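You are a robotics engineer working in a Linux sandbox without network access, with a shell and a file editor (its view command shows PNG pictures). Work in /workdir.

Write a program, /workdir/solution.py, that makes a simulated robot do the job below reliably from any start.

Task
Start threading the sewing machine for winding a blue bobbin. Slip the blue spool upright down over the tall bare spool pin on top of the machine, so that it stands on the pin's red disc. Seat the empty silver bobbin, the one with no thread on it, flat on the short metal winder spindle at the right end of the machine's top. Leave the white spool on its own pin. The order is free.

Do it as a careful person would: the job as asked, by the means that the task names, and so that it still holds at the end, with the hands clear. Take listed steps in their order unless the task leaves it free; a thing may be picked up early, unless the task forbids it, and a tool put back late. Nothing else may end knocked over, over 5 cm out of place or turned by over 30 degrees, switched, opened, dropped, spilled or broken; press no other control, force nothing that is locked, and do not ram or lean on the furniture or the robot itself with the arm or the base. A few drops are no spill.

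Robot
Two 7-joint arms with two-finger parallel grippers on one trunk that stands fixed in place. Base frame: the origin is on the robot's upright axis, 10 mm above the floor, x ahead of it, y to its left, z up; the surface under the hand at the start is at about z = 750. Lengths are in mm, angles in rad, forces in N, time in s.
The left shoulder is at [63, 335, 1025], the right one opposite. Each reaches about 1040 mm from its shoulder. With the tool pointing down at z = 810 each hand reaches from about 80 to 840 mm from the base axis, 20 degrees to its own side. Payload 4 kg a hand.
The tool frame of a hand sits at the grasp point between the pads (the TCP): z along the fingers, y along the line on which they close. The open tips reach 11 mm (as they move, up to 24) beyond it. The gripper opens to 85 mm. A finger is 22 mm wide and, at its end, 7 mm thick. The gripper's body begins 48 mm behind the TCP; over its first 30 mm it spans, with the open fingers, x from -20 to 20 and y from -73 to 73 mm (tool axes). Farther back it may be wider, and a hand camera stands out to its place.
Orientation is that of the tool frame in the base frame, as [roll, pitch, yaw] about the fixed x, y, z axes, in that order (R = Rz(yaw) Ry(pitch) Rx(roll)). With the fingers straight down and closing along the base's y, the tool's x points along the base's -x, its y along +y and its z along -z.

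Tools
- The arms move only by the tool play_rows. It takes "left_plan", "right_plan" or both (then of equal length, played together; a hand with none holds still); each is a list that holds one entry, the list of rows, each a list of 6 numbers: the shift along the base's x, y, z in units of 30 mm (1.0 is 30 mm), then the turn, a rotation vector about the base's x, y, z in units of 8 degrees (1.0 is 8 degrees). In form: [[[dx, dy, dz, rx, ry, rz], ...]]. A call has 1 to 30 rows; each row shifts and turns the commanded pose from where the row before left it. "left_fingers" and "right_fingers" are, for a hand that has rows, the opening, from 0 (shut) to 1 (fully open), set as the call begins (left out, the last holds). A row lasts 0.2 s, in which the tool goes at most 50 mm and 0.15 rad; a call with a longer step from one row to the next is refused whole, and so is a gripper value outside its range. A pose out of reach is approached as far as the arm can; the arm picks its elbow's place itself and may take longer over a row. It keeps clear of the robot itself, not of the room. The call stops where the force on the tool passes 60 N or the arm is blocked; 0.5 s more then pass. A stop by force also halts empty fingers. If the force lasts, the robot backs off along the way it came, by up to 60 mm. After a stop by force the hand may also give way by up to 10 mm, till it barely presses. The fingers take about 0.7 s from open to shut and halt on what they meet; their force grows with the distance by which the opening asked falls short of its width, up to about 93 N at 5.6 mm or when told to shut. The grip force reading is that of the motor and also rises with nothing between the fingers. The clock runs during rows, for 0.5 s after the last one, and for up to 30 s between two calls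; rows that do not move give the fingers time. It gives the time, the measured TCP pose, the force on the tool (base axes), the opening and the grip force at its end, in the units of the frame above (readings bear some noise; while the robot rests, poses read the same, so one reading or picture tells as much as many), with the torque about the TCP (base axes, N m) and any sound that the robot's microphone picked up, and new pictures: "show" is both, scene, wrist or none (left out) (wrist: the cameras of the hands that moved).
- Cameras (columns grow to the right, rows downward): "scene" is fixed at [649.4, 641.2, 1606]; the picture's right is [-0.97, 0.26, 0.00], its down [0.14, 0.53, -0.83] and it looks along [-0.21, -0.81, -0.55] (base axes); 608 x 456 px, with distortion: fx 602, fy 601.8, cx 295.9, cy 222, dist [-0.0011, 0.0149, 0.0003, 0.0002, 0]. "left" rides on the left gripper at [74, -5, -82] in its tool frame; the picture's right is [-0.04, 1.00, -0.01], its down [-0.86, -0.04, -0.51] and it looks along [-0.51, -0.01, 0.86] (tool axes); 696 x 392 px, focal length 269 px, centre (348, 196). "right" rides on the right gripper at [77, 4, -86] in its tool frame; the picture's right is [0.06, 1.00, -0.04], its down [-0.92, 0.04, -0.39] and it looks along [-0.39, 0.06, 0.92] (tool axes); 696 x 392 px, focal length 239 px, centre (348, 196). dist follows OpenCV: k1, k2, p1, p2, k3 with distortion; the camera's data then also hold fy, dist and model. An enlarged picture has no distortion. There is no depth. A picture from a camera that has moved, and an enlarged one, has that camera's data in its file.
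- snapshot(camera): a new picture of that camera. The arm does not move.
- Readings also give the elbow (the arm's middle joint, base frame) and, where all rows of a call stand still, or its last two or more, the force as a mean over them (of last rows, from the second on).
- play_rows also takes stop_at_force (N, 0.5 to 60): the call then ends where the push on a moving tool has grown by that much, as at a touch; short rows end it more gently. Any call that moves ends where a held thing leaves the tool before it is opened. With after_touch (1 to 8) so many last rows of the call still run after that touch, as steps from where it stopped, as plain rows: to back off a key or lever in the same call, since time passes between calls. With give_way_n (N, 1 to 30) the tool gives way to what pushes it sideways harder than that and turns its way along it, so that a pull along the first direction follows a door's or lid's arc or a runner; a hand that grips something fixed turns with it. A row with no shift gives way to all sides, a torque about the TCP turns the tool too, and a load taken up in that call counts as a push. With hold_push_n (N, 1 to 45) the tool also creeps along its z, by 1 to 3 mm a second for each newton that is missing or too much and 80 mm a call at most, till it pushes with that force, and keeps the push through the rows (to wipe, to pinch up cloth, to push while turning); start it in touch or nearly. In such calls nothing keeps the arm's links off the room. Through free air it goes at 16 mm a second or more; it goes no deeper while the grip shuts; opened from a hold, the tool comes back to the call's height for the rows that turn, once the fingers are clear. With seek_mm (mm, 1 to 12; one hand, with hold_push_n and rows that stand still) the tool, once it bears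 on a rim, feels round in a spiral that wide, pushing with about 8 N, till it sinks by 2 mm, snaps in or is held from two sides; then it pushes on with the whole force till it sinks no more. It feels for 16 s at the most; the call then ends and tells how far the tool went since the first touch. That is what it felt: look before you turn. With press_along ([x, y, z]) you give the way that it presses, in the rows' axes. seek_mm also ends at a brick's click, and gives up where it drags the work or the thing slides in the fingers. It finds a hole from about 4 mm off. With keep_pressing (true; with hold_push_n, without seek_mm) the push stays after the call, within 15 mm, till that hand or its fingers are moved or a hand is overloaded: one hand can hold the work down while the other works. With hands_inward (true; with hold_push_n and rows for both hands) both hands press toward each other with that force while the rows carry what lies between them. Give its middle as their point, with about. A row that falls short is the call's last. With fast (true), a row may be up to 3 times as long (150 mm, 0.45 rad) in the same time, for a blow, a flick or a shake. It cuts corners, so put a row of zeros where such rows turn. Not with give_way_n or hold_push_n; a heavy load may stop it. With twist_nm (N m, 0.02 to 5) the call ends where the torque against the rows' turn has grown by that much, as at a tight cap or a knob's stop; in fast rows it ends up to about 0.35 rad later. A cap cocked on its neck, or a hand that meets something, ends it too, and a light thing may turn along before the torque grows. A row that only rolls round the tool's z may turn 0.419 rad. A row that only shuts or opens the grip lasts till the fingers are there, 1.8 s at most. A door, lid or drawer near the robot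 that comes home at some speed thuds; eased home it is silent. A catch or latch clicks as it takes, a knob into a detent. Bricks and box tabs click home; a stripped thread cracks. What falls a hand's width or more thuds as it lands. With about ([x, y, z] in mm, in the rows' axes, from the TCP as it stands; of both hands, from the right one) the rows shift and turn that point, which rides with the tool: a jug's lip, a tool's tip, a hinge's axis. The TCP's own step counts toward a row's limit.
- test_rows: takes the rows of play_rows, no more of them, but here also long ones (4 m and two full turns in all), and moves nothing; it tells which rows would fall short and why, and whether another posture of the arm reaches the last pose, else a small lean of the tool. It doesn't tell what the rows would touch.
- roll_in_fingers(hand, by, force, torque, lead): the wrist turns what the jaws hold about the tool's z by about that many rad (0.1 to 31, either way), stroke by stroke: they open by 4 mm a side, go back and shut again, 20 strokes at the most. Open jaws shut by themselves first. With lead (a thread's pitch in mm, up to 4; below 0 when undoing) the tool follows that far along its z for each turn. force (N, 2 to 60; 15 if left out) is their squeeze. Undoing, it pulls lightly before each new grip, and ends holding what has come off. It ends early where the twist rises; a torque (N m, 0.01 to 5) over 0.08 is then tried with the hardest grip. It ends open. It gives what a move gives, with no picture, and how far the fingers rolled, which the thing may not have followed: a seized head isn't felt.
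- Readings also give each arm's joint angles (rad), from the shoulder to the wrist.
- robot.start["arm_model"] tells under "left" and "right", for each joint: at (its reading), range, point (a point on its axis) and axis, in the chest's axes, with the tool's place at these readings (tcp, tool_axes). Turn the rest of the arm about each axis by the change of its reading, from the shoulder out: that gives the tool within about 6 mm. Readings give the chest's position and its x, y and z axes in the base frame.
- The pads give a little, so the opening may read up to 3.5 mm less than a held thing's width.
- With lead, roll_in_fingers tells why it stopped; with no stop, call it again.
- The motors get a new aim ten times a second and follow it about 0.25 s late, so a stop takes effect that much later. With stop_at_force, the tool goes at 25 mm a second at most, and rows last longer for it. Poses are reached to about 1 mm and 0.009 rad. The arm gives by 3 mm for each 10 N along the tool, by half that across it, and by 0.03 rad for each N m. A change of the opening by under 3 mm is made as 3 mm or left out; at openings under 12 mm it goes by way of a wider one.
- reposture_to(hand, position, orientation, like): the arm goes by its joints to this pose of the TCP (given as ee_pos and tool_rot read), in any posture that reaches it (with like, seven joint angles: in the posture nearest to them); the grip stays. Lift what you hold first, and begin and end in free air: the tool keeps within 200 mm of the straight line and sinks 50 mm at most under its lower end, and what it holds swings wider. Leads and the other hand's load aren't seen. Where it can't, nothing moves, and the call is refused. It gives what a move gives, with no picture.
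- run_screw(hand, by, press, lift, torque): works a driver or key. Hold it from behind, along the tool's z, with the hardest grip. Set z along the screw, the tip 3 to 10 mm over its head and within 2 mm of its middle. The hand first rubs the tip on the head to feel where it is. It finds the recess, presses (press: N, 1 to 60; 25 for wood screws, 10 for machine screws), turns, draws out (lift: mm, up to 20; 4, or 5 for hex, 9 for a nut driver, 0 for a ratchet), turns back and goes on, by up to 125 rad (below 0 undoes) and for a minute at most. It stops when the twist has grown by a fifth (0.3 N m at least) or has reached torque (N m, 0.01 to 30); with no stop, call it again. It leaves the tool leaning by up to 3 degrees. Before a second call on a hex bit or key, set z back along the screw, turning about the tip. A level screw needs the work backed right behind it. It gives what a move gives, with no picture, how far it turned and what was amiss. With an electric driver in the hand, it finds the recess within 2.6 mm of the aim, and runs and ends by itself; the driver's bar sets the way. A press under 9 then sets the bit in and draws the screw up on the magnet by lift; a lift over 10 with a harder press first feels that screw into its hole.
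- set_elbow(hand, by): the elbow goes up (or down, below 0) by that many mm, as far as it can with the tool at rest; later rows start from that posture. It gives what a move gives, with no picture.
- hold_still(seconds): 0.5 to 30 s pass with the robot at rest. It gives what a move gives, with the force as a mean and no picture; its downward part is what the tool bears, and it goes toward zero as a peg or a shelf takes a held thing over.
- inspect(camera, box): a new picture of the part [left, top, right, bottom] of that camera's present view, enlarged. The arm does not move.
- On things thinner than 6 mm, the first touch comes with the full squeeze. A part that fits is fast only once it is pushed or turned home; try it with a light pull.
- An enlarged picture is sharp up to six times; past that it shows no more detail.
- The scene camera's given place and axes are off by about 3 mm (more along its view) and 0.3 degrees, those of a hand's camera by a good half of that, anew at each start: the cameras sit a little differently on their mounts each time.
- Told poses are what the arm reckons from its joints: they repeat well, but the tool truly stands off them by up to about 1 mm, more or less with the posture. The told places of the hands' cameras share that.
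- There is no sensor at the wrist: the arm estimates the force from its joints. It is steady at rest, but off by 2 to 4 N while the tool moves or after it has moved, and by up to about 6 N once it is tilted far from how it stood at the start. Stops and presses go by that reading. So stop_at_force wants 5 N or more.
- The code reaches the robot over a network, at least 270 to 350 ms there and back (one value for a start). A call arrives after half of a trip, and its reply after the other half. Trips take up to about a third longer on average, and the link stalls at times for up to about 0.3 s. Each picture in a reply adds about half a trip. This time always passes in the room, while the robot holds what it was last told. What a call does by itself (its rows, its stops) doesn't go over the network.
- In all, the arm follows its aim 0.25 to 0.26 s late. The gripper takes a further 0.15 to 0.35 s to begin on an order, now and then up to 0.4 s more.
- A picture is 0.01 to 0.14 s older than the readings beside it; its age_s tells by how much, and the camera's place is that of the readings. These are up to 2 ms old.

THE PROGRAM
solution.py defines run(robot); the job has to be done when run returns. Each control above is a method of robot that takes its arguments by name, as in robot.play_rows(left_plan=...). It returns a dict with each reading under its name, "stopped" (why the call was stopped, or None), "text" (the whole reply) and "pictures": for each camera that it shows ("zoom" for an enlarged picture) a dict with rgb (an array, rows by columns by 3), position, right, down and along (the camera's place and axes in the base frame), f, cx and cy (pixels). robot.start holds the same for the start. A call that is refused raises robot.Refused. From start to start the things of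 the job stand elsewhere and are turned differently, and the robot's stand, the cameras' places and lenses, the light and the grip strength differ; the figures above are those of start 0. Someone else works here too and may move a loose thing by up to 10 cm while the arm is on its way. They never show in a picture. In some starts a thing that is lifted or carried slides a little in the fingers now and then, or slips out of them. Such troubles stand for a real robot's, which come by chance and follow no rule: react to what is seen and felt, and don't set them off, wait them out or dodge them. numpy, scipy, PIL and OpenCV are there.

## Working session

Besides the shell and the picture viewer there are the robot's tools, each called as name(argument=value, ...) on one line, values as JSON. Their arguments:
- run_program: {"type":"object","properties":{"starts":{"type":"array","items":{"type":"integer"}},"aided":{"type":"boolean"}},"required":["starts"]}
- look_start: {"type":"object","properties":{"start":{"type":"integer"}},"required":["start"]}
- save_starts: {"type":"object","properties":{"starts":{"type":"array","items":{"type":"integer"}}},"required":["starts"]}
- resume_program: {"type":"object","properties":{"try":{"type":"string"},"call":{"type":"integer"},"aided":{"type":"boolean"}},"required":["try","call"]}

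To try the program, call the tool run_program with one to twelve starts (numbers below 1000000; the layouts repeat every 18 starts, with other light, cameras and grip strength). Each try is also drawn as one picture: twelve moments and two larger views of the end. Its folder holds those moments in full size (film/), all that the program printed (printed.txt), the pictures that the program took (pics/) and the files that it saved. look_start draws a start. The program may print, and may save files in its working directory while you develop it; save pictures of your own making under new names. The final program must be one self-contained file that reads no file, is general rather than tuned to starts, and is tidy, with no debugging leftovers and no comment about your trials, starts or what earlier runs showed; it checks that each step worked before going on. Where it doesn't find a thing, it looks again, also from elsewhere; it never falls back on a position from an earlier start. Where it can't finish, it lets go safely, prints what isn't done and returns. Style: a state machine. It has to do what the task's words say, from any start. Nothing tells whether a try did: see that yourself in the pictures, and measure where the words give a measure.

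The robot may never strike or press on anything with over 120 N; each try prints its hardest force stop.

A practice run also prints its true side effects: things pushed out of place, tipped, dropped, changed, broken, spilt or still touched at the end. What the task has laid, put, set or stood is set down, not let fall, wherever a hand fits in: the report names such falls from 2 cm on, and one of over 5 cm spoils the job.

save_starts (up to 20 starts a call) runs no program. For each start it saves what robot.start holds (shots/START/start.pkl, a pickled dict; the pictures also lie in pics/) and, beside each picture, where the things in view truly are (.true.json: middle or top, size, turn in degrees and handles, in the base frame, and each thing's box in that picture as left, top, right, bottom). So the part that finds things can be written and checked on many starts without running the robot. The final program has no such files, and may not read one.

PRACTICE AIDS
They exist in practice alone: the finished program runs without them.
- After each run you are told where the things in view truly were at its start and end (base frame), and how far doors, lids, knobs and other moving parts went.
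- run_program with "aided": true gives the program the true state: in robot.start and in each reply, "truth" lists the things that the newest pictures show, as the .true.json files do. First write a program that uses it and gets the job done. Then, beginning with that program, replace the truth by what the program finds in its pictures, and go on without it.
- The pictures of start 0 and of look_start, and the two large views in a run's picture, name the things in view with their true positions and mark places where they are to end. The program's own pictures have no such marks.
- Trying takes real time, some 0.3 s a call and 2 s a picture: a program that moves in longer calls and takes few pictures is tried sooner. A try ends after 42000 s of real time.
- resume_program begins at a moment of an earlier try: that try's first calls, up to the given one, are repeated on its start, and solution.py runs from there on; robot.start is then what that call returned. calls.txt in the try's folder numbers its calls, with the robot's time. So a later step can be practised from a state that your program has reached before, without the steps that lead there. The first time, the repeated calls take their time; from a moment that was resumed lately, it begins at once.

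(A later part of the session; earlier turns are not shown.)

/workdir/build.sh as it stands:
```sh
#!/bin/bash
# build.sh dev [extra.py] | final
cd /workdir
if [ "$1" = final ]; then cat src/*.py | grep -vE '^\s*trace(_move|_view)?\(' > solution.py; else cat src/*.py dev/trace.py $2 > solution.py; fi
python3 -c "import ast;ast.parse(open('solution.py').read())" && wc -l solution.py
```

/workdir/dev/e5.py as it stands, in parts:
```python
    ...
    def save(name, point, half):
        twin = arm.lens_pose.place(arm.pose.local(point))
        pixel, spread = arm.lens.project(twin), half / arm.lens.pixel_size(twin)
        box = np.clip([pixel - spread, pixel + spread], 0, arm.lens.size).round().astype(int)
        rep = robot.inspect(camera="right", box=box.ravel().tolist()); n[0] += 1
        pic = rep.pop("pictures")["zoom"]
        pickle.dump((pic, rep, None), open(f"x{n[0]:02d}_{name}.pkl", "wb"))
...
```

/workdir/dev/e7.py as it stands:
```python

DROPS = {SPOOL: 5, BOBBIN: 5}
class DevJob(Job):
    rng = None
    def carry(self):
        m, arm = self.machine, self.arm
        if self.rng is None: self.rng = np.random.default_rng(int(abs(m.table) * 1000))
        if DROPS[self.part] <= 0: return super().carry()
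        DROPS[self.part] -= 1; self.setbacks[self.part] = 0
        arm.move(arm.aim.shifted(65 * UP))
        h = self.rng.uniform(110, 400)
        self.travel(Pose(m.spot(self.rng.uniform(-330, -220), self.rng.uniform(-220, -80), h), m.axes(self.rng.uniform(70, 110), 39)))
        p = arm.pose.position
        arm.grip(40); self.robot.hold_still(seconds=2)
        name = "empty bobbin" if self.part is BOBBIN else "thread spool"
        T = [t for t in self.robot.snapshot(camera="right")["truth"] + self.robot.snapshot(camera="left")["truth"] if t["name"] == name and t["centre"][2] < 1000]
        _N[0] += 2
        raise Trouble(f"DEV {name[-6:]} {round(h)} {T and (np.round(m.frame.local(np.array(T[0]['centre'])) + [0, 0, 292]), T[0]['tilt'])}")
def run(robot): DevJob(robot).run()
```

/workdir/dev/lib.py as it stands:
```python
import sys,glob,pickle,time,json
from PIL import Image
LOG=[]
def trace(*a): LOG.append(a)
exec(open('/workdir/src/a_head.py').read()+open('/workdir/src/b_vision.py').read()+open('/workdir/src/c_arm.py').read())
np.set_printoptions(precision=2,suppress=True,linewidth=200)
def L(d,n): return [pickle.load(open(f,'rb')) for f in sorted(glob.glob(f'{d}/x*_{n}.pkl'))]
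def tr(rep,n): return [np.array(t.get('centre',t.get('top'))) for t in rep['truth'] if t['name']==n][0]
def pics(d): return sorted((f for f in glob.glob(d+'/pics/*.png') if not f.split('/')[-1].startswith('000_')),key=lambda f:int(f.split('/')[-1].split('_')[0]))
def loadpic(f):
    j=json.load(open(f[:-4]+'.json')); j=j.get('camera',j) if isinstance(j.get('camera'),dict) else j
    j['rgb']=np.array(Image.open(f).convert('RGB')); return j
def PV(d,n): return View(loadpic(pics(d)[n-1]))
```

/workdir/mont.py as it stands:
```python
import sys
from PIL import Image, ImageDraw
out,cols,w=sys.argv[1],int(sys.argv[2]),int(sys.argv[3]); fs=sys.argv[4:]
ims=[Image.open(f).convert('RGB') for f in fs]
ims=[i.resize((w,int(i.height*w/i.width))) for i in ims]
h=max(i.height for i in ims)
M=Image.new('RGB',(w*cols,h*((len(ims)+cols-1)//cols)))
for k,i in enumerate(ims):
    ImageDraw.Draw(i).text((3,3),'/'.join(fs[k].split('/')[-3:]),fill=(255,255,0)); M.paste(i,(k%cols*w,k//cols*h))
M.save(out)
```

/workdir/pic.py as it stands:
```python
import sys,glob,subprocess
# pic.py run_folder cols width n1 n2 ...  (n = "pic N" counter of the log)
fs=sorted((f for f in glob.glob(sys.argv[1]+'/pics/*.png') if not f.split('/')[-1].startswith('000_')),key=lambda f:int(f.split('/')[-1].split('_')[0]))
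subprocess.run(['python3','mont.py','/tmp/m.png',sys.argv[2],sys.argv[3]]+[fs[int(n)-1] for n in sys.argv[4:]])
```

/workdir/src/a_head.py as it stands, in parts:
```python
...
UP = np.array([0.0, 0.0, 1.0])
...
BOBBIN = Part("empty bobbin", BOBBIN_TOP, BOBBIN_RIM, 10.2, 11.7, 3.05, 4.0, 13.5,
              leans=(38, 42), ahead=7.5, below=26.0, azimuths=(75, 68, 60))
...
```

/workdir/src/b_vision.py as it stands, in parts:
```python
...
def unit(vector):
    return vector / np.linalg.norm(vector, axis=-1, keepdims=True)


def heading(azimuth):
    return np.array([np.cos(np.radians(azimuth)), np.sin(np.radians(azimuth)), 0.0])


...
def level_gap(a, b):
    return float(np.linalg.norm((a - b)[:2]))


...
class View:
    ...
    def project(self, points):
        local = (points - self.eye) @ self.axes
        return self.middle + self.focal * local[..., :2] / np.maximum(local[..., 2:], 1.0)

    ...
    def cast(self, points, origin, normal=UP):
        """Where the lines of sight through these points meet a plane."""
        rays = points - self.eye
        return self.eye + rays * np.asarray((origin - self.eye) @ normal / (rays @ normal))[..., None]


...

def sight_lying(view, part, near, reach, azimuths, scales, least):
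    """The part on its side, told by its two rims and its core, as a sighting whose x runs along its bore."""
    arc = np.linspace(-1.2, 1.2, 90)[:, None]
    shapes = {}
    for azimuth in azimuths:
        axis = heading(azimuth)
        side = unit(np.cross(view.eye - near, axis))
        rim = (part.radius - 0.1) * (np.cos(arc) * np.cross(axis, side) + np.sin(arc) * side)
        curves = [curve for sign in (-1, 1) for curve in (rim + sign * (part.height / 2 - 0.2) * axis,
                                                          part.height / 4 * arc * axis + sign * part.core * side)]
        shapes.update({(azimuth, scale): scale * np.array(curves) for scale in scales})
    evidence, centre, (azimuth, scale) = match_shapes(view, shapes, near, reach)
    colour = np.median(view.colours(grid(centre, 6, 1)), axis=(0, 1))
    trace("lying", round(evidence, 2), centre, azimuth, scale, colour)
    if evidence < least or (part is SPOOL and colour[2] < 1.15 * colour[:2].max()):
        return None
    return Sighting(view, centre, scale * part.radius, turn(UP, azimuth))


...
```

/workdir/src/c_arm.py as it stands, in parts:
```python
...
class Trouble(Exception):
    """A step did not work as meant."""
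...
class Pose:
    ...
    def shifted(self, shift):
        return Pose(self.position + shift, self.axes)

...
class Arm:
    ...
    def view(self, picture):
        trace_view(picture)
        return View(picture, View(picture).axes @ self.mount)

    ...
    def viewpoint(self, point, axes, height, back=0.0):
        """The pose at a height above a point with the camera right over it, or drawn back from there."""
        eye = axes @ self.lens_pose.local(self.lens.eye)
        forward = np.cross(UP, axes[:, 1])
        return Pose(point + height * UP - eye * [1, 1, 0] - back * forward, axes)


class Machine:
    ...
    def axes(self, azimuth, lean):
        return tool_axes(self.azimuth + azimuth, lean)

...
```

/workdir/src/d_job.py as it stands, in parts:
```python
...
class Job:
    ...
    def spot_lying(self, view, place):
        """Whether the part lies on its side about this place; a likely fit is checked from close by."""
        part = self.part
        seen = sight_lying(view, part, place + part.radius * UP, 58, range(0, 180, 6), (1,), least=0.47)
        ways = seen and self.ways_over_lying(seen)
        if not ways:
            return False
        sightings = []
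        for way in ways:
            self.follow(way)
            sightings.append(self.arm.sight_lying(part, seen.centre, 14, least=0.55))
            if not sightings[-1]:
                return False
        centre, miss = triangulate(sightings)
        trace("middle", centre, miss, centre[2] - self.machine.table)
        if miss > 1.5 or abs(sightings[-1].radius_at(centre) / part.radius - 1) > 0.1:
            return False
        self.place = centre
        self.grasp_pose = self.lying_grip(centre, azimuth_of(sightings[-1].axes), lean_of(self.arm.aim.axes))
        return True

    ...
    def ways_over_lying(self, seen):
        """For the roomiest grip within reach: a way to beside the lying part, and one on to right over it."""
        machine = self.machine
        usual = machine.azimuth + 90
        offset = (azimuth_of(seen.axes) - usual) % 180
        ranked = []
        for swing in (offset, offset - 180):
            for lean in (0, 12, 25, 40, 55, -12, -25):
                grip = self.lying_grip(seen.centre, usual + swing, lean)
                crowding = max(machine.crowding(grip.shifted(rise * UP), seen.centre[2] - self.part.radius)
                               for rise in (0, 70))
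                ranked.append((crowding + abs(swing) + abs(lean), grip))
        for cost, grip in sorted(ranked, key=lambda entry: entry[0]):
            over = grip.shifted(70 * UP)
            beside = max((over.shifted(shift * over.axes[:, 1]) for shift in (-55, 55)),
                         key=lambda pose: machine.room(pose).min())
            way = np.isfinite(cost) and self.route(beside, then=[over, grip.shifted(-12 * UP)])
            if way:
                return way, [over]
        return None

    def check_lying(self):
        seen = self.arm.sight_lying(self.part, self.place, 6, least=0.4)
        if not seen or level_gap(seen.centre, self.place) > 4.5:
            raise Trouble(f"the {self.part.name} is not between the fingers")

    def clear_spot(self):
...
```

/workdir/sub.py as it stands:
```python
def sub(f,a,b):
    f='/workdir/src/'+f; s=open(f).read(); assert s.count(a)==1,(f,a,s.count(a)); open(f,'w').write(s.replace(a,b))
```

```bash
cd /workdir && sed -n '1229,1240p;1272,1280p' runs/014_start9/log.txt | cut -c1-260; echo; sed -n '803,816p;935,940p' runs/014_start12/log.txt | cut -c1-260; echo; sed -n '135,148p;462,473p;585,596p;800,811p' runs/014_start9/log.txt | cut -c1-300
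```

```text
  pic 306
  pic 307
lying 0.54 [402.4  -24.49 766.89] 156 1 [78.19 69.24 58.44]
test every row is in reach
  t 1501.7 r [ 380.5  -75.1 1097.2] err [ 0.47 -0.37  0.51] F [-0.7, -2.2, 0.7] open 85.1 0.1 q [-0.07  0.42 -1.13  1.41  0.38  1.54  1.68]  [(' spool', [683.0, 66.0, 1071.0], 0), ('bobbin', [402.0, -26.0, 764.0], 90), (' spool', [684.0, 112.0, 1071.0], 0)] 
  t 1505.5 r [380.1 -74.9 849.6] err [ 0.07 -0.17  0.07] F [0.2, -0.2, 1.3] open 85.1 0.1 q [ 0.08  0.69 -0.9   1.9   0.69  0.89  1.4 ]  [(' spool', [683.0, 66.0, 1071.0], 0), ('bobbin', [402.0, -26.0, 764.0], 90), (' spool', [684.0, 112.0, 1071.0], 0)] 
  pic 308
lying 0.29 [400.61 -23.89 766.89] 160.0 1.01 [90.15 78.75 68.89]
lying 0.06 [519.2  -70.2  766.89] 78 1 [134.69 123.94 107.03]
lying 0.06 [ 425.77 -143.88  766.89] 54 1 [144.64 133.2  115.49]
lying 0.06 [420.03  84.42 766.89] 12 1 [144.56 133.81 116.69]
lying 0.21 [213.88 -39.71 766.89] 6 1 [44.37 35.5  27.98]
  pic 328
  pic 329
lying 0.65 [404.13 -25.84 766.89] 150 1 [85.58 74.78 64.62]
test every row is in reach
  t 1564.1 r [ 376.5  -73.7 1096.6] err [-0.13 -0.23 -0.09] F [0.5, -0.7, 1.5] open 85.1 0.1 q [-0.09  0.43 -1.18  1.42  0.4   1.55  1.55]  [(' spool', [683.0, 66.0, 1071.0], 0), ('bobbin', [402.0, -26.0, 764.0], 90), (' spool', [684.0, 112.0, 1071.0], 0)] 
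  t 1568.0 r [376.5 -73.4 848.9] err [-0.13  0.07 -0.63] F [1.0, -1.3, 2.5] open 85.1 0.1 q [ 0.07  0.7  -0.93  1.91  0.72  0.9   1.27]  [(' spool', [683.0, 66.0, 1071.0], 0), ('bobbin', [402.0, -26.0, 764.0], 90), (' spool', [684.0, 112.0, 1071.0], 0)] 
  pic 330
lying 0.29 [400.48 -24.02 766.89] 160.0 1.01 [99.66 87.53 76.99]
lying 0.05 [494.6  -71.51 766.89] 126 1 [136.25 125.75 108.95]

  pic 304
  pic 305
lying 0.55 [382.37  14.84 775.91] 150 1 [89.22 79.22 66.77]
test every row is in reach
  t 822.9 r [ 355.4  -32.7 1104.7] err [ 0.53  0.09 -1.01] F [0.7, -0.9, 0.8] open 85.0 0.1 q [-2.01 -0.29 -2.58  1.36 -0.15  1.54  2.04]  [(' spool', [614.0, -66.0, 781.0], 90), ('bobbin', [387.0, 20.0, 778.0], 90), (' spool', [709.0, 104.0, 1084.0], 0)] 
  t 826.7 r [355.7 -32.3 857.6] err [ 0.83  0.49 -1.01] F [0.8, -1.5, -0.5] open 85.0 0.1 q [-2.06 -0.55 -2.63  1.86 -0.36  0.82  2.22]  [(' spool', [614.0, -66.0, 781.0], 90), ('bobbin', [387.0, 20.0, 778.0], 90)] 
  pic 306
lying 0.46 [388.41  19.37 775.91] 146.0 0.95 [109.21  97.28  85.75]
lying 0.17 [245.75 -63.56 775.91] 174 1 [20.28 16.69 11.38]
lying 0.65 [386.12  18.14 775.91] 144 1 [89.52 80.44 70.57]
test every row is in reach
  t 833.4 r [355.7 -31.9 890.7] err [ 0.83  0.89 -0.01] F [1.4, -0.8, 0.9] open 85.0 0.1 q [-2.03 -0.49 -2.6   1.82 -0.32  0.91  2.19]  [(' spool', [614.0, -66.0, 781.0], 90), ('bobbin', [387.0, 20.0, 778.0], 90)] 
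  t 834.6 r [354.4 -25.3 890.4] err [ 0.61  1.06 -0.31] F [0.2, -0.7, 1.5] open 85.0 0.0 q [-2.   -0.51 -2.57  1.81 -0.34  0.93  2.09]  [(' spool', [614.0, -66.0, 781.0], 90), ('bobbin', [387.0, 20.0, 778.0], 90)] 
  t 836.2 r [354.3 -26.3 857.8] err [ 0.51  0.06 -0.81] F [0.5, -0.4, 0.5] open 85.0 0.0 q [-2.04 -0.56 -2.62  1.85 -0.37  0.83  2.12]  [(' spool', [614.0, -66.0, 781.0], 90), ('bobbin', [387.0, 20.0, 778.0], 90)] 
  pic 348
  pic 349
lying 0.74 [387.72  18.13 775.91] 144 1 [97.25 89.18 77.81]
test every row is in reach
  t 984.5 r [ 356.4  -26.2 1105. ] err [ 1.01  0.16 -0.71] F [1.5, 0.4, 1.6] open 85.0 0.0 q [-1.73 -0.4  -2.1   1.34 -0.35  1.59  2.09]  [(' spool', [614.0, -66.0, 781.0], 90), ('bobbin', [387.0, 20.0, 778.0], 90), (' spool', [709.0, 104.0, 1084.0], 0)] 
  t 988.3 r [356.5 -26.4 857.4] err [ 1.11 -0.04 -1.21] F [0.8, 0.0, 0.7] open 85.0 0.1 q [-1.83 -0.65 -2.28  1.84 -0.61  0.94  2.35]  [(' spool', [614.0, -66.0, 781.0], 90), ('bobbin', [387.0, 20.0, 778.0], 90)] 

  t 164.2 r [385.3 -45.9 790.7] err [ 0.3  -0.9   0.01] F [0.7, -2.3, -2.2] open 34.0 0.0 q [ 0.72  0.97 -0.56  1.59  0.9   1.35  0.28]  [(' spool', [389.0, -54.0, 767.0], 90), ('bobbin', [390.0, -197.0, 761.0], 0)] 
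  pic 33
sight 10.5 0.98 1.0 [378.41 -30.37 767.04] 10.57
sight 10.5 0.98 1.0 [378.41 -30.37 767.04] 10.57
tint [0.27 0.42 0.84]
  t 169.1 r [385.3 -45.6 780.2] err [0. 0. 0.] F [0.7, -0.5, -0.4] open 34.0 0.1 q [ 0.73  0.99 -0.55  1.59  0.9   1.34  0.27] {'stop_at_force': 6.0} [(' spool', [389.0, -54.0, 767.0], 90), ('bobbin', [390.0, -197.0, 761.0], 0)] ["stopped in row 17 (right hand): the force on the tool changed by as m
touch True 1.51
  t 170.4 r [385.2 -45.6 781.3] err [ 0.2 -0.6 -0.1] F [-0.4, -0.5, -2.5] open 34.0 0.0 q [ 0.73  0.99 -0.55  1.59  0.9   1.34  0.27]  [(' spool', [389.0, -54.0, 767.0], 90), ('bobbin', [390.0, -197.0, 761.0], 0)] 
  t 172.0 r [385.3 -45.6 781.4] err [ 0.3 -0.6 -0. ] F [-0.4, -0.5, -2.5] open 24.1 52.5 q [ 0.73  0.99 -0.55  1.59  0.9   1.34  0.27] {'right_fingers': 0.22406935548235923} [(' spool', [389.0, -54.0, 767.0], 90), ('bobbin', [390.0, -197.0, 761.0], 0)] 
  t 173.1 r [385.2 -45.6 781.4] err [ 0.2 -0.6 -0. ] F [-0.4, -0.6, -2.5] open 24.1 52.8 q [ 0.73  0.99 -0.55  1.59  0.9   1.34  0.27]  [(' spool', [389.0, -54.0, 767.0], 90), ('bobbin', [390.0, -197.0, 761.0], 0)] 
STATE SET_DOWN blue spool
test every row is in reach
  t 175.3 r [385.3 -45.5 882.4] err [0. 0. 0.] F [0.5, -2.3, -2.6] open 18.8 0.2 q [ 0.7   0.81 -0.6   1.55  0.81  1.49  0.41]  [(' spool', [362.0, 8.0, 770.0], 94), ('bobbin', [390.0, -197.0, 761.0], 0), (' spool', [684.0, 112.0, 1071.0], 0)] ['stopped in row 4 (right hand): the held thing left the
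TROUBLE stopped in row 4 (right hand): the held thing left the tool; the commanded pose is now the measured one
  t 582.1 r [ 530.1 -109.6  794.4] err [-0.12  0.18  0.46] F [1.9, -1.4, 0.2] open 37.3 0.2 q [ 0.26  0.78 -0.55  1.92  1.37  0.72  1.1 ] {'stop_at_force': 6.0} [(' spool', [537.0, -112.0, 767.0], 90), ('bobbin', [390.0, -197.0, 761.0], 0), (' spool', [684.0, 112.0, 1071.0], 0)] 
  t 587.6 r [ 529.7 -109.9  780.3] err [0. 0. 0.] F [0.5, -2.1, 1.3] open 37.3 0.0 q [ 0.28  0.81 -0.53  1.92  1.42  0.71  1.05] {'stop_at_force': 6.0} [(' spool', [537.0, -112.0, 767.0], 90), ('bobbin', [390.0, -197.0, 761.0], 0)] ["stopped in row 23 (right hand): the force on the tool changed by a
touch True 0.36
  t 588.8 r [ 530.  -109.8  781.3] err [-0.22 -0.02 -0.2 ] F [1.9, -0.9, 0.5] open 37.3 0.1 q [ 0.27  0.81 -0.53  1.92  1.42  0.71  1.05]  [(' spool', [537.0, -112.0, 767.0], 90), ('bobbin', [390.0, -197.0, 761.0], 0)] 
  t 590.5 r [ 530.  -109.8  781.3] err [-0.22 -0.02 -0.2 ] F [1.9, -1.0, 0.6] open 24.1 52.2 q [ 0.27  0.81 -0.53  1.92  1.42  0.71  1.05] {'right_fingers': 0.22386668363773973} [(' spool', [537.0, -112.0, 767.0], 90), ('bobbin', [390.0, -197.0, 761.0], 0)] 
  t 591.5 r [ 530.  -109.8  781.3] err [-0.22 -0.02 -0.2 ] F [2.0, -0.9, 0.7] open 24.1 51.8 q [ 0.27  0.81 -0.53  1.92  1.42  0.71  1.05]  [(' spool', [537.0, -112.0, 767.0], 90), ('bobbin', [390.0, -197.0, 761.0], 0)] 
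test every row is in reach
  t 593.5 r [ 529.6 -110.3  882. ] err [-0.62 -0.52  0.31] F [0.5, -2.1, -0.6] open 24.1 51.9 q [ 0.17  0.63 -0.68  1.85  1.11  0.84  1.39]  [(' spool', [536.0, -112.0, 868.0], 90), ('bobbin', [390.0, -197.0, 761.0], 0), (' spool', [684.0, 112.0, 1071.0], 0)] 
  t 596.7 r [385.2 -46.5 882. ] err [-0.25  0.19  0.31] F [1.5, 0.2, -1.2] open 17.5 1.8 q [ 0.64  0.7  -0.54  1.62  0.69  1.3   0.52]  [(' spool', [383.0, -44.0, 801.0], 160), ('bobbin', [390.0, -197.0, 761.0], 0), (' spool', [684.0, 112.0, 1071.0], 0)] ['heard: thud']
  t 597.4 r [385.9 -47.2 880.8] err [0. 0. 0.] F [0.8, -0.4, -0.7] open 19.1 0.1 q [ 0.64  0.71 -0.54  1.62  0.69  1.3   0.52]  [(' spool', [345.0, -55.0, 767.0], 90), ('bobbin', [390.0, -197.0, 761.0], 0), (' spool', [684.0, 112.0, 1071.0], 0)] ['stopped in row 1 (right hand): the held thing left t
TROUBLE stopped in row 1 (right hand): the held thing left the tool; the commanded pose is now the measured one
STATE RECOVER blue spool
  pic 130
sight 10.5 0.98 1.0 [389.21 -55.04 805.44] 10.46
  t 749.4 r [390.4 -60.3 799.2] err [ 0.2  -0.55 -0.03] F [-0.4, -1.8, 3.5] open 25.7 71.0 q [-0.42  1.01 -0.93  2.12  0.22  0.23  1.31] {'right_fingers': 0.2248868954588724} [(' spool', [390.0, -55.0, 779.0], 0), ('bobbin', [390.0, -197.0, 761.0], 0)] 
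  t 750.5 r [390.4 -60.3 799.2] err [ 0.2  -0.55 -0.03] F [-0.4, -1.8, 3.6] open 25.7 71.3 q [-0.42  1.01 -0.93  2.12  0.22  0.23  1.31]  [(' spool', [390.0, -55.0, 779.0], 0), ('bobbin', [390.0, -197.0, 761.0], 0)] 
STATE CARRY blue spool
  t 751.9 r [389.8 -60.7 864.3] err [-0.4  -0.95  0.07] F [-0.5, -1.8, 1.9] open 25.7 70.4 q [-0.5   0.88 -1.07  2.09  0.15  0.39  1.26]  [(' spool', [389.0, -55.0, 844.0], 0), ('bobbin', [390.0, -197.0, 761.0], 0), (' spool', [684.0, 112.0, 1071.0], 0)] 
test every row is in reach
  t 755.2 r [ 389.9  -60.8 1080.2] err [-0.3  -1.05  0.65] F [-0.2, -1.3, 2.6] open 25.1 54.8 q [-0.75  0.55 -1.44  1.76 -0.09  0.96  1.18]  [(' spool', [389.0, -56.0, 1060.0], 0), ('bobbin', [390.0, -197.0, 761.0], 0), (' spool', [684.0, 112.0, 1071.0], 0)] 
  t 756.6 r [ 413.2  -29.9 1080.3] err [0. 0. 0.] F [-0.6, -0.2, 2.0] open 17.5 0.1 q [-0.64  0.47 -1.34  1.76 -0.11  0.84  1.02]  [(' spool', [373.0, 150.0, 782.0], 110), ('bobbin', [390.0, -197.0, 761.0], 0), (' spool', [684.0, 112.0, 1071.0], 0)] ['heard: thud, thud', 'stopped in row 3 (right han
TROUBLE stopped in row 3 (right hand): the held thing left the tool; the commanded pose is now the measured one
STATE RECOVER blue spool
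  t 758.0 r [ 413.2  -30.  1080.1] err [ 0.  -0.1 -0.2] F [-0.3, -0.2, 1.8] open 17.5 0.2 q [-0.64  0.47 -1.34  1.76 -0.12  0.84  1.02]  [(' spool', [361.0, 176.0, 767.0], 90), ('bobbin', [390.0, -197.0, 761.0], 0), (' spool', [684.0, 112.0, 1071.0], 0)] 
test every row is in reach
  t 996.8 r [388.3 -52.3 794. ] err [0.22 0.6  0.54] F [1.0, -1.5, 0.4] open 34.3 0.0 q [-2.15 -0.69 -2.63  1.88 -0.5   0.7   1.78]  [(' spool', [389.0, -56.0, 767.0], 90), ('bobbin', [390.0, -197.0, 761.0], 0)] 
  t 999.6 r [386.4 -44.8 793.2] err [ 0.84  0.47 -0.26] F [0.4, -0.6, -0.7] open 34.6 0.0 q [-1.67 -1.04 -2.3   1.58 -0.18  1.04  1.24]  [(' spool', [389.0, -56.0, 767.0], 90), ('bobbin', [390.0, -197.0, 761.0], 0)] 
  pic 211
sight 10.5 0.45 0.76 [377.64 -31.13 768.97] 12.88
sight 10.5 0.45 0.7 [377.74 -31.09 768.8 ] 12.92
tint [0.57 0.6  0.56]
test every row is in reach
  t 1005.8 r [392.  -58.5 790.6] err [0.21 1.51 0.08] F [-0.8, -0.3, 2.7] open 34.6 0.0 q [-2.85 -0.98 -2.76  1.89 -1.21  1.35  2.95]  [(' spool', [389.0, -56.0, 767.0], 90), ('bobbin', [390.0, -197.0, 761.0], 0)] 
  pic 212
lying 0.78 [389.96 -57.13 769.37] 116.94 0.95 [26.66 32.59 53.09]
TROUBLE the blue spool is not between the fingers
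```

```bash
cd /workdir && python3 pic.py runs/014_start9 2 450 308 330 && cp /tmp/m.png /tmp/a.png && python3 pic.py runs/014_start12 2 450 306 212 && cp /tmp/m.png /tmp/b.png && python3 mont.py /tmp/m.png 1 900 /tmp/a.png /tmp/b.png
```

```text
(no output)
```

View /tmp/m.png

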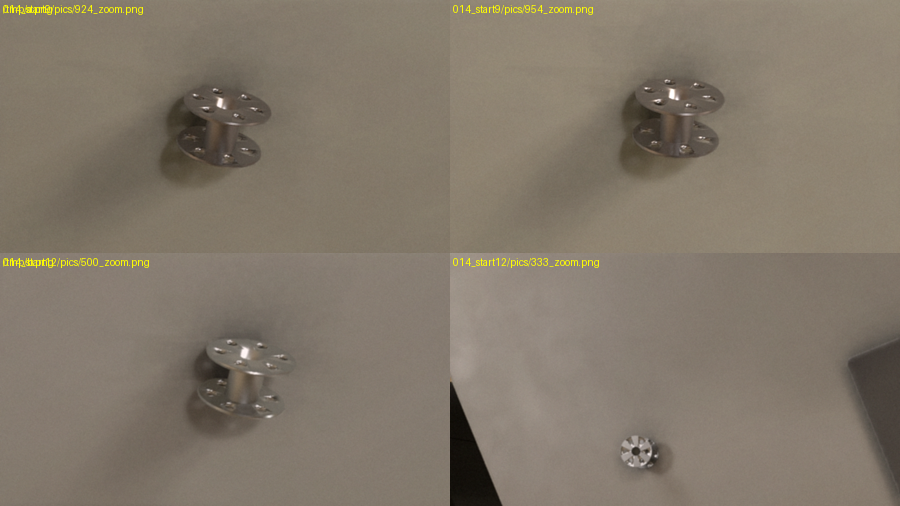

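```bash
cd /workdir && cat > dev/t9.py <<'E'
exec(open('dev/lib.py').read())
cases=[('runs/014_start9',308,[402,-26,764],150),('runs/014_start9',330,[402,-26,764],150),('runs/014_start12',306,[387,20,778],144)]
ims=[]
for d,n,c,az in cases:
    v=PV(d,n); near=np.array(c,float); part=BOBBIN
    im=v.rgb.astype(np.uint8).copy()
    arc = np.linspace(-1.2, 1.2, 90)[:, None]
    axis = heading(az)
    side = unit(np.cross(v.eye - near, axis))
    rim = (part.radius - 0.1) * (np.cos(arc) * np.cross(axis, side) + np.sin(arc) * side)
    curves = [curve for sign in (-1, 1) for curve in (rim + sign * (part.height / 2 - 0.2) * axis, part.height / 4 * arc * axis + sign * part.core * side)]
    for cu in curves:
        for p in v.project(near+cu)[::3]: cv2.circle(im,(int(p[0]),int(p[1])),0,(255,0,0),-1)
    print(im.shape, unit(v.eye-near)@axis)
    p=v.project(near).astype(int); ims.append(cv2.resize(im[p[1]-110:p[1]+110,p[0]-110:p[0]+110],None,fx=2,fy=2))
Image.fromarray(np.hstack(ims)).save('/tmp/m.png')
E
python3 dev/t9.py
```

```text
(392, 696, 3) 0.39590658307403265
(392, 696, 3) 0.41610873829807626
(392, 696, 3) 0.3916561724776373
```

View /tmp/m.png

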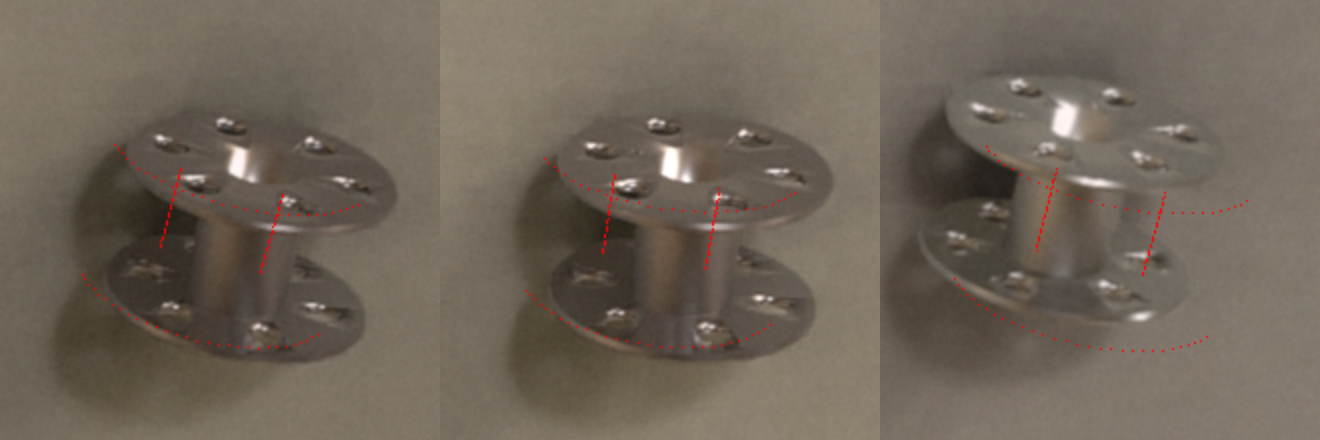

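```bash
cd /workdir && python3 - <<'E'
from sub import sub
sub('b_vision.py','''    """The part on its side, told by its two rims and its core, as a sighting whose x runs along its bore."""
    arc = np.linspace(-1.2, 1.2, 90)[:, None]
    shapes = {}
    for azimuth in azimuths:
        axis = heading(azimuth)
        side = unit(np.cross(view.eye - near, axis))
        rim = (part.radius - 0.1) * (np.cos(arc) * np.cross(axis, side) + np.sin(arc) * side)
        curves = [curve for sign in (-1, 1) for curve in (rim + sign * (part.height / 2 - 0.2) * axis,
                                                          part.height / 4 * arc * axis + sign * part.core * side)]
        shapes.update({(azimuth, scale): scale * np.array(curves) for scale in scales})
    evidence''','''    """The part on its side, as a sighting whose x runs along its bore."""
    shapes = {(azimuth, scale): scale * lying_outline(part, heading(azimuth), unit(view.eye - near))
              for azimuth in azimuths for scale in scales}
    evidence''')
sub('b_vision.py','''def sight_lying(''','''def lying_outline(part, axis, toward_eye):
    """A lying part's two rims and its core's flanks; where a flange hides those, the rest of its near end."""
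    arc = np.linspace(-1.3, 1.3, 90)[:, None]
    side, slant = unit(np.cross(toward_eye, axis)), toward_eye @ axis
    out = np.cos(arc) * np.cross(axis, side) + np.sin(arc) * side
    rim, end = (part.radius - 0.1) * out, np.copysign(part.height / 2 - 0.2, slant) * axis
    if abs(slant) * (part.radius - part.core) > 0.13 * part.height:
        return np.array([rim - end, rim + end, end - rim, end + part.bore * out])
    flank = 0.23 * part.height * arc * axis
    return np.array([rim - end, rim + end, flank - part.core * side, flank + part.core * side])


def sight_lying(''')
E
cat > dev/t10.py <<'E'
exec(open('dev/lib.py').read())
import re
cases=[('runs/014_start9',308,[402,-26,766.9],156),('runs/014_start9',330,[402,-26,766.9],150),('runs/014_start12',306,[387,20,776],150)]
for d,n,c,az in cases:
    LOG.clear(); sight_lying(PV(d,n),BOBBIN,np.array(c,float),14,az+np.arange(-10,11,2),np.linspace(.92,1.1,7),0.5); print(n,LOG)
for d,rng,c in (('runs/014_start9',range(296,375),[402,-26,766.9]),('runs/014_start12',range(272,352),[387,20,776])):
  for n in rng:
    v=PV(d,n); c=np.array(c,float)
    mid=v.cast(v.eye+v.axes[:,2]*100+ (v.axes[:,:2]@((v.size/2-v.middle)/v.focal*100)),c)
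    LOG.clear(); t=time.time(); sight_lying(v,BOBBIN,mid,58,range(0,180,6),(1,),0.5)
    true=np.abs(mid-c).max()<58
    if true or LOG[0][1]>0.38: print(d,n,'TRUE' if true else '',round(unit(v.eye-c)@heading(148),2),LOG[0][1:5],round(time.time()-t,2))
E
python3 dev/t10.py
```

```text
308 [('lying', 0.6, array([402.3 , -24.82, 766.9 ]), np.int64(154), np.float64(1.01), array([89.47, 77.56, 66.71], dtype=float32))]
330 [('lying', 0.64, array([402.3, -24.8, 766.9]), np.int64(154), np.float64(1.01), array([98.99, 84.55, 73.91], dtype=float32))]
306 [('lying', 0.53, array([384.83,  19.38, 776.  ]), np.int64(148), np.float64(0.9500000000000001), array([110.36, 100.88,  88.69], dtype=float32))]
runs/014_start9 296 TRUE -0.05 (0.78, array([403.38, -26.01, 766.9 ]), 156, 1) 3.9
runs/014_start9 300  -0.05 (0.44, array([213.69,  33.14, 766.9 ]), 174, 1) 2.43
runs/014_start9 304  -0.05 (0.4, array([217.69, 111.44, 766.9 ]), 168, 1) 2.67
runs/014_start9 307  -0.05 (0.44, array([ 206.65, -170.69,  766.9 ]), 6, 1) 2.4
runs/014_start9 308 TRUE 0.39 (0.63, array([402.37, -24.46, 766.9 ]), 156, 1) 3.5
runs/014_start9 309 TRUE 0.07 (0.62, array([403.69, -27.06, 766.9 ]), 150, 1) 2.01
runs/014_start9 310 TRUE 0.07 (0.67, array([402.69, -26.87, 766.9 ]), 156, 1) 3.88
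runs/014_start9 330 TRUE 0.41 (0.65, array([402.59, -24.41, 766.9 ]), 156, 1) 2.94
runs/014_start9 331  -0.28 (0.44, array([684.69, -18.55, 766.9 ]), 102, 1) 0.32
runs/014_start9 332  -0.28 (0.42, array([770.  , 268.83, 766.9 ]), 12, 1) 0.34
runs/014_start9 345  -0.36 (0.49, array([ 726.79, -130.8 ,  766.9 ]), 30, 1) 2.18
runs/014_start9 355  -0.36 (0.39, array([ 632.94, -439.61,  766.9 ]), 84, 1) 2.23
runs/014_start9 359  0.23 (0.44, array([595.2 ,  41.43, 766.9 ]), 6, 1) 2.08
runs/014_start9 362  0.23 (0.39, array([221.65, 243.98, 766.9 ]), 168, 1) 1.89
runs/014_start9 363  0.23 (0.45, array([601.4 , 212.42, 766.9 ]), 0, 1) 2.19
runs/014_start9 366  0.23 (0.42, array([223.85, 286.12, 766.9 ]), 174, 1) 2.11
runs/014_start9 367  0.23 (0.42, array([603.02, 253.94, 766.9 ]), 0, 1) 2.18
runs/014_start9 372 TRUE -0.05 (0.61, array([403.58, -25.8 , 766.9 ]), 156, 1) 1.6
runs/014_start12 273  -0.23 (0.39, array([389.11,  12.06, 776.  ]), 42, 1) 1.94
runs/014_start12 275 TRUE -0.23 (0.38, array([385.31,  22.66, 776.  ]), 144, 1) 2.1
runs/014_start12 285  -0.11 (0.43, array([381.99,  15.92, 776.  ]), 150, 1) 1.85
runs/014_start12 287 TRUE -0.11 (0.65, array([386.67,  20.72, 776.  ]), 144, 1) 2.1
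runs/014_start12 288 TRUE -0.11 (0.79, array([386.48,  21.35, 776.  ]), 144, 1) 3.04
runs/014_start12 296  -0.11 (0.41, array([646.38, -80.47, 776.  ]), 138, 1) 2.24
runs/014_start12 306 TRUE 0.41 (0.53, array([384.97,  19.01, 776.  ]), 144, 1) 2.81
runs/014_start12 307 TRUE 0.44 (0.52, array([385. ,  19.1, 776. ]), 144, 1) 2.86
runs/014_start12 309  -0.39 (0.47, array([784.08, 279.32, 776.  ]), 18, 1) 0.32
runs/014_start12 312  -0.13 (0.41, array([680.48, 140.04, 776.  ]), 0, 1) 2.18
runs/014_start12 322  -0.49 (0.49, array([ 778.87, -139.72,  776.  ]), 42, 1) 2.19
runs/014_start12 331  -0.49 (0.4, array([ 602.11, -434.91,  776.  ]), 66, 1) 2.29
runs/014_start12 333 TRUE 0.09 (0.72, array([386.24,  20.13, 776.  ]), 144, 1) 1.97
runs/014_start12 334 TRUE 0.09 (0.84, array([385.83,  21.13, 776.  ]), 144, 1) 3.39
runs/014_start12 338  0.09 (0.42, array([622.08,  15.09, 776.  ]), 0, 1) 2.15
runs/014_start12 339  0.09 (0.4, array([539.8 , 135.56, 776.  ]), 0, 1) 1.6
runs/014_start12 340  0.09 (0.43, array([236.97, 214.78, 776.  ]), 6, 1) 2.16
runs/014_start12 341  0.09 (0.45, array([616.51, 240.07, 776.  ]), 0, 1) 2.24
runs/014_start12 343  0.09 (0.41, array([531.58, 283.58, 776.  ]), 30, 1) 2.29
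runs/014_start12 345  0.09 (0.48, array([616.33, 243.5 , 776.  ]), 0, 1) 2.37
runs/014_start12 350 TRUE 0.43 (0.54, array([384.88,  19.06, 776.  ]), 144, 1) 3.14
```

```bash
cd /workdir && python3 - <<'E'
from sub import sub
sub('d_job.py','''        """For the roomiest grip within reach: a way to beside the lying part, and one on to right over it."""''','''        """For the roomiest grip within reach: the way to a view from beside the lying part, and on to one from above."""''')
sub('d_job.py','''                crowding = max(machine.crowding(grip.shifted(rise * UP), seen.centre[2] - self.part.radius)
                               for rise in (0, 70))
                ranked.append((crowding + abs(swing) + abs(lean), grip))
        for cost, grip in sorted(ranked, key=lambda entry: entry[0]):
            over = grip.shifted(70 * UP)
''','''                over = self.arm.viewpoint(seen.centre, grip.axes, 80, back=2.5 * min(0, lean))
                crowding = max(machine.crowding(pose, seen.centre[2] - self.part.radius)
                               for pose in (grip, grip.shifted(70 * UP), over))
                ranked.append((crowding + abs(swing) + abs(lean), grip, over))
        for cost, grip, over in sorted(ranked, key=lambda entry: entry[0]):
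''')
sub('d_job.py','''seen.centre, 14, least=0.55))''','''seen.centre, 14, least=0.52))''')
sub('d_job.py','''        seen = self.arm.sight_lying(self.part, self.place, 6, least=0.4)
        if not seen or level_gap(seen.centre, self.place) > 4.5:
            raise Trouble(f"the {self.part.name} is not between the fingers")
''','''        seen = self.arm.sight_lying(self.part, self.place, 9, least=0.35)
        if not seen or np.any(np.abs((seen.centre - self.place) @ seen.axes[:, :2]) > [7, 4]):
            raise Trouble(f"the {self.part.name} is not between the fingers")
''')
E
sed -n '786,800p' runs/014_start9/log.txt | cut -c1-250
sed -i 's/^DROPS = .*/DROPS = {SPOOL: 0, BOBBIN: 6}/' dev/e7.py && ./build.sh dev dev/e7.py
```

```text
  t 970.0 r [361.5 178.3 793.2] err [ 0.31 -0.38 -0.31] F [0.6, -2.0, -0.1] open 37.0 0.0 q [-1.86 -0.98 -2.56  1.24 -0.55  1.08  0.9 ] {'stop_at_force': 6.0} [(' spool', [361.0, 176.0, 767.0], 90), ('bobbin', [390.0, -197.0, 761.0], 0)] 
  t 975.5 r [361.2 179.5 778.2] err [0. 0. 0.] F [0.8, -0.7, 1.8] open 37.0 0.1 q [-1.86 -1.   -2.56  1.25 -0.56  1.05  0.9 ] {'stop_at_force': 6.0} [(' spool', [361.0, 176.0, 767.0], 90), ('bobbin', [390.0, -197.0, 761.0], 0)] ["stopped in row 23 (r
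touch True -1.31
  t 976.7 r [361.2 179.4 779.4] err [ 0.01  0.72 -0.  ] F [0.5, -1.3, 0.5] open 37.0 0.1 q [-1.86 -1.   -2.56  1.25 -0.56  1.06  0.9 ]  [(' spool', [361.0, 176.0, 767.0], 90), ('bobbin', [390.0, -197.0, 761.0], 0)] 
  t 978.9 r [361.1 179.5 779.5] err [-0.09  0.82  0.1 ] F [0.5, -1.4, 0.5] open 24.1 44.3 q [-1.86 -1.   -2.56  1.25 -0.56  1.06  0.9 ] {'right_fingers': 0.2248868954588724} [(' spool', [361.0, 176.0, 767.0], 90), ('bobbin', [390.0, -197.0, 761.0], 0
  t 979.9 r [361.1 179.5 779.5] err [-0.09  0.82  0.1 ] F [0.5, -1.4, 0.5] open 24.1 44.4 q [-1.86 -1.   -2.56  1.25 -0.56  1.06  0.9 ]  [(' spool', [361.0, 176.0, 767.0], 90), ('bobbin', [390.0, -197.0, 761.0], 0)] 
test every row is in reach
  t 982.1 r [361.8 179.  882. ] err [0.61 0.32 0.31] F [0.7, 0.0, 2.3] open 24.1 44.4 q [-1.85 -0.88 -2.51  1.15 -0.49  1.26  0.85]  [(' spool', [362.0, 176.0, 869.0], 90), ('bobbin', [390.0, -197.0, 761.0], 0), (' spool', [684.0, 112.0, 1071.0], 0)]
  t 984.7 r [388.7 -52.5 882.1] err [0.62 0.4  0.41] F [1.2, -0.6, 0.5] open 23.8 43.3 q [-2.08 -0.54 -2.54  1.8  -0.37  0.92  1.67]  [(' spool', [389.0, -55.0, 873.0], 93), ('bobbin', [390.0, -197.0, 761.0], 0), (' spool', [684.0, 112.0, 1071.0], 0)
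  t 987.0 r [387.9 -52.8 799.5] err [-0.18  0.1  -0.19] F [0.6, -0.9, 0.6] open 23.8 43.9 q [-2.15 -0.68 -2.63  1.88 -0.48  0.71  1.77]  [(' spool', [389.0, -56.0, 791.0], 93), ('bobbin', [390.0, -197.0, 761.0], 0)] 
  t 992.8 r [388.4 -51.9 779.3] err [0. 0. 0.] F [1.4, -1.0, 1.7] open 23.8 43.8 q [-2.17 -0.72 -2.66  1.89 -0.52  0.66  1.8 ] {'stop_at_force': 6.0} [(' spool', [389.0, -55.0, 770.0], 93), ('bobbin', [390.0, -197.0, 761.0], 0)] ["stopped in row 25 (
  t 994.2 r [388.4 -51.9 779.3] err [0.32 1.   0.  ] F [1.5, -0.7, 1.1] open 34.6 0.1 q [-2.17 -0.72 -2.66  1.89 -0.52  0.66  1.8 ] {'right_fingers': 0.4013574836941665} [(' spool', [389.0, -56.0, 767.0], 90), ('bobbin', [390.0, -197.0, 761.0], 0)] 
  t 995.2 r [388.4 -51.9 779.3] err [0.32 1.   0.  ] F [1.6, -0.7, 1.2] open 34.6 0.2 q [-2.17 -0.72 -2.66  1.89 -0.52  0.66  1.8 ]  [(' spool', [389.0, -56.0, 767.0], 90), ('bobbin', [390.0, -197.0, 761.0], 0)] 
STATE REGRIP blue spool
test every row is in reach
1235 solution.py
```

run_program(starts=[9,12], aided=true)

```text
start 9: the program ran to its end; ended at 1192 s after 566 calls; force stops 0; side effects: empty bobbin was dropped, not set down; picture: runs/015_start9/film.png
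truly, at the start (base frame, mm): thread spool middle [426.0, -8.0, 779.0], turned -92.0 degrees; right spool pin top [683.0, 66.0, 1047.0], turned -92.0 degrees; empty bobbin middle [390.0, -197.0, 761.0], turned -80.0 degrees; bobbin winder top [646.0, 2.0, 1049.0], turned -92.0 degrees; thread tension dial middle [622.0, 203.0, 1018.0], turned to -0.0 degrees (shut -90.0, open 90.0); bobbin winder switch middle [647.0, 29.0, 1053.0], slid to 0.0 (shut 0.0, open 10.0); bobbin winder spindle middle [646.0, 2.0, 1050.0], turned to 0.0 degrees (shut 0.0, open 360.0); speed slider middle [621.0, 140.0, 990.0], slid to 20.0 (shut 0.0, open 40.0); thread spool middle [684.0, 112.0, 1071.0], turned -92.0 degrees; take-up lever middle [647.0, 255.0, 1040.0], slid to 0.0 (shut -1.0, open 51.0); stitch pattern dial middle [590.0, 23.0, 940.0], turned to -60.0 degrees (shut -60.0, open 60.0); handwheel middle [658.0, -50.0, 990.0], turned to 0.0 degrees (shut 0.0, open 360.0)
truly, at the end (base frame, mm): thread spool middle [683.0, 66.0, 1071.0], turned -146.0 degrees; right spool pin top [683.0, 66.0, 1047.0], turned -92.0 degrees; bobbin winder top [646.0, 2.0, 1049.0], turned -92.0 degrees; bobbin winder spindle middle [646.0, 2.0, 1050.0], turned to 0.0 degrees (shut 0.0, open 360.0); bobbin winder switch middle [647.0, 29.0, 1053.0], slid to 0.0 (shut 0.0, open 10.0); handwheel middle [658.0, -50.0, 990.0], turned to 0.0 degrees (shut 0.0, open 360.0); stitch pattern dial middle [590.0, 23.0, 940.0], turned to -60.0 degrees (shut -60.0, open 60.0); thread spool middle [684.0, 112.0, 1071.0], turned -92.0 degrees; stitch length dial middle [590.0, 23.0, 876.0], turned to -50.0 degrees (shut -100.0, open 100.0); speed slider middle [621.0, 140.0, 990.0], slid to 20.0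 (shut 0.0, open 40.0); sewing machine power switch middle [628.0, -41.0, 840.0], slid to 10.0 (shut 0.0, open 10.0); sewing machine middle [666.0, 142.0, 928.0], turned -92.0 degrees; take-up lever middle [647.0, 255.0, 1040.0], slid to 0.0 (shut -1.0, open 51.0)
truly, parts that move: thread tension dial turns from -90 (shut) to 90 (open) degrees: -0 at the start, -0 to -0 on the way, -0 at the end; bobbin winder switch slides from 0 (shut) to 10 (open) mm: 0 at the start, 0 to 0 on the way, 0 at the end; bobbin winder spindle turns from 0 (shut) to 360 (open) degrees: 0 at the start, 0 to 0 on the way, 0 at the end; speed slider slides from 0 (shut) to 40 (open) mm: 20 at the start, 20 to 20 on the way, 20 at the end; take-up lever slides from -1 (shut) to 51 (open) mm: 0 at the start, 0 to 0 on the way, 0 at the end; stitch pattern dial turns from -60 (shut) to 60 (open) degrees: -60 at the start, -60 to -60 on the way, -60 at the end; handwheel turns from 0 (shut) to 360 (open) degrees: 0 at the start, 0 to 0 on the way, 0 at the end; stitch length dial turns from -100 (shut) to 100 (open) degrees: -50 at the start, -50 to -50 on the way, -50 at the end
approach: the blue spool is no longer where it was seen
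carry: DEV bobbin 332 []
carry: DEV bobbin 389 (array([-507.,  -86., -704.]), 180)
find: the empty bobbin was not found within reach
find: the empty bobbin was not found within reach
find: the empty bobbin was not found within reach
The blue spool is seated.
NOT DONE: the empty bobbin is not seated.

start 12: the program ran to its end; ended at 490 s after 319 calls; force stops 0; side effects: empty bobbin was dropped, not set down; picture: runs/015_start12/film.png
truly, at the start (base frame, mm): thread spool middle [458.0, -32.0, 793.0], turned -89.0 degrees; right spool pin top [710.0, 58.0, 1060.0], turned -89.0 degrees; empty bobbin middle [352.0, -174.0, 774.0], turned 99.0 degrees; bobbin winder top [677.0, -9.0, 1063.0], turned -89.0 degrees; take-up lever middle [663.0, 245.0, 1054.0], slid to 0.0 (shut -1.0, open 51.0); thread tension dial middle [641.0, 190.0, 1032.0], turned to -0.0 degrees (shut -90.0, open 90.0); start-stop button middle [646.0, 215.0, 951.0], slid to -0.0 (shut 0.0, open 2.0); reverse button middle [646.0, 227.0, 922.0], slid to -0.0 (shut 0.0, open 2.0); acrylic extension table middle [615.0, 279.0, 811.0], turned -89.0 degrees; speed slider middle [644.0, 127.0, 1004.0], slid to 20.0 (shut 0.0, open 40.0); needle threader lever middle [675.0, 271.0, 898.0], slid to -0.1 (shut 0.0, open 11.0); threader barrel middle [673.0, 262.0, 885.0], turned to -0.0 degrees (shut 0.0, open 52.0); spool thread middle [726.0, 163.0, 1059.0]; bobbin door middle [639.0, 251.0, 830.0], turned to -0.0 degrees (shut 0.0, open 95.0); thread spool middle [709.0, 104.0, 1084.0], turned -89.0 degrees; feed dog middle [674.0, 253.0, 852.0], slid to 0.0 (shut -3.0, open 3.0)
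truly, at the end (base frame, mm): thread spool middle [710.0, 58.0, 1084.0], turned -131.0 degrees; right spool pin top [710.0, 58.0, 1060.0], turned -89.0 degrees; empty bobbin middle [274.0, -101.0, 778.0], turned 14.0 degrees; bobbin winder top [677.0, -9.0, 1063.0], turned -89.0 degrees; bobbin winder spindle middle [677.0, -9.0, 1064.0], turned to 0.0 degrees (shut 0.0, open 360.0); bobbin winder switch middle [677.0, 19.0, 1067.0], slid to 0.0 (shut 0.0, open 10.0); handwheel middle [692.0, -59.0, 1004.0], turned to 0.0 degrees (shut 0.0, open 360.0); stitch pattern dial middle [620.0, 9.0, 954.0], turned to -60.0 degrees (shut -60.0, open 60.0); stitch length dial middle [620.0, 9.0, 890.0], turned to -50.0 degrees (shut -100.0, open 100.0); thread spool middle [709.0, 104.0, 1084.0], turned -89.0 degrees; speed slider middle [644.0, 127.0, 1004.0], slid to 20.0 (shut 0.0, open 40.0); sewing machine power switch middle [661.0, -52.0, 854.0], slid to 10.0 (shut 0.0, open 10.0); take-up lever middle [663.0, 245.0, 1054.0], slid to 0.0 (shut -1.0, open 51.0); spool thread middle [726.0, 163.0, 1059.0]; sewing machine middle [689.0, 132.0, 942.0], turned -89.0 degrees; acrylic extension table middle [615.0, 279.0, 811.0], turned -89.0 degrees
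truly, parts that move: take-up lever slides from -1 (shut) to 51 (open) mm: 0 at the start, 0 to 0 on the way, 0 at the end; thread tension dial turns from -90 (shut) to 90 (open) degrees: -0 at the start, -0 to -0 on the way, -0 at the end; start-stop button slides from 0 (shut) to 2 (open) mm: -0 at the start, -0 to -0 on the way, -0 at the end; reverse button slides from 0 (shut) to 2 (open) mm: -0 at the start, -0 to -0 on the way, -0 at the end; speed slider slides from 0 (shut) to 40 (open) mm: 20 at the start, 20 to 20 on the way, 20 at the end; needle threader lever slides from 0 (shut) to 11 (open) mm: -0.1 at the start, -0.1 to -0.1 on the way, -0.1 at the end; threader barrel turns from 0 (shut) to 52 (open) degrees: -0 at the start, -0 to -0 on the way, -0 at the end; bobbin door turns from 0 (shut) to 95 (open) degrees: -0 at the start, -0 to -0 on the way, -0 at the end
carry: DEV bobbin 383 (array([-296., -218.,    8.]), 180)
carry: DEV bobbin 396 (array([-439., -148.,   12.]), 90)
fetch: the empty bobbin is not between the fingers
fetch: the empty bobbin is not between the fingers
fetch: the empty bobbin is not between the fingers
fetch: the empty bobbin is not between the fingers
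fetch: the empty bobbin is not between the fingers
fetch: the empty bobbin is not between the fingers
The blue spool is seated.
NOT DONE: the empty bobbin is not seated.
```

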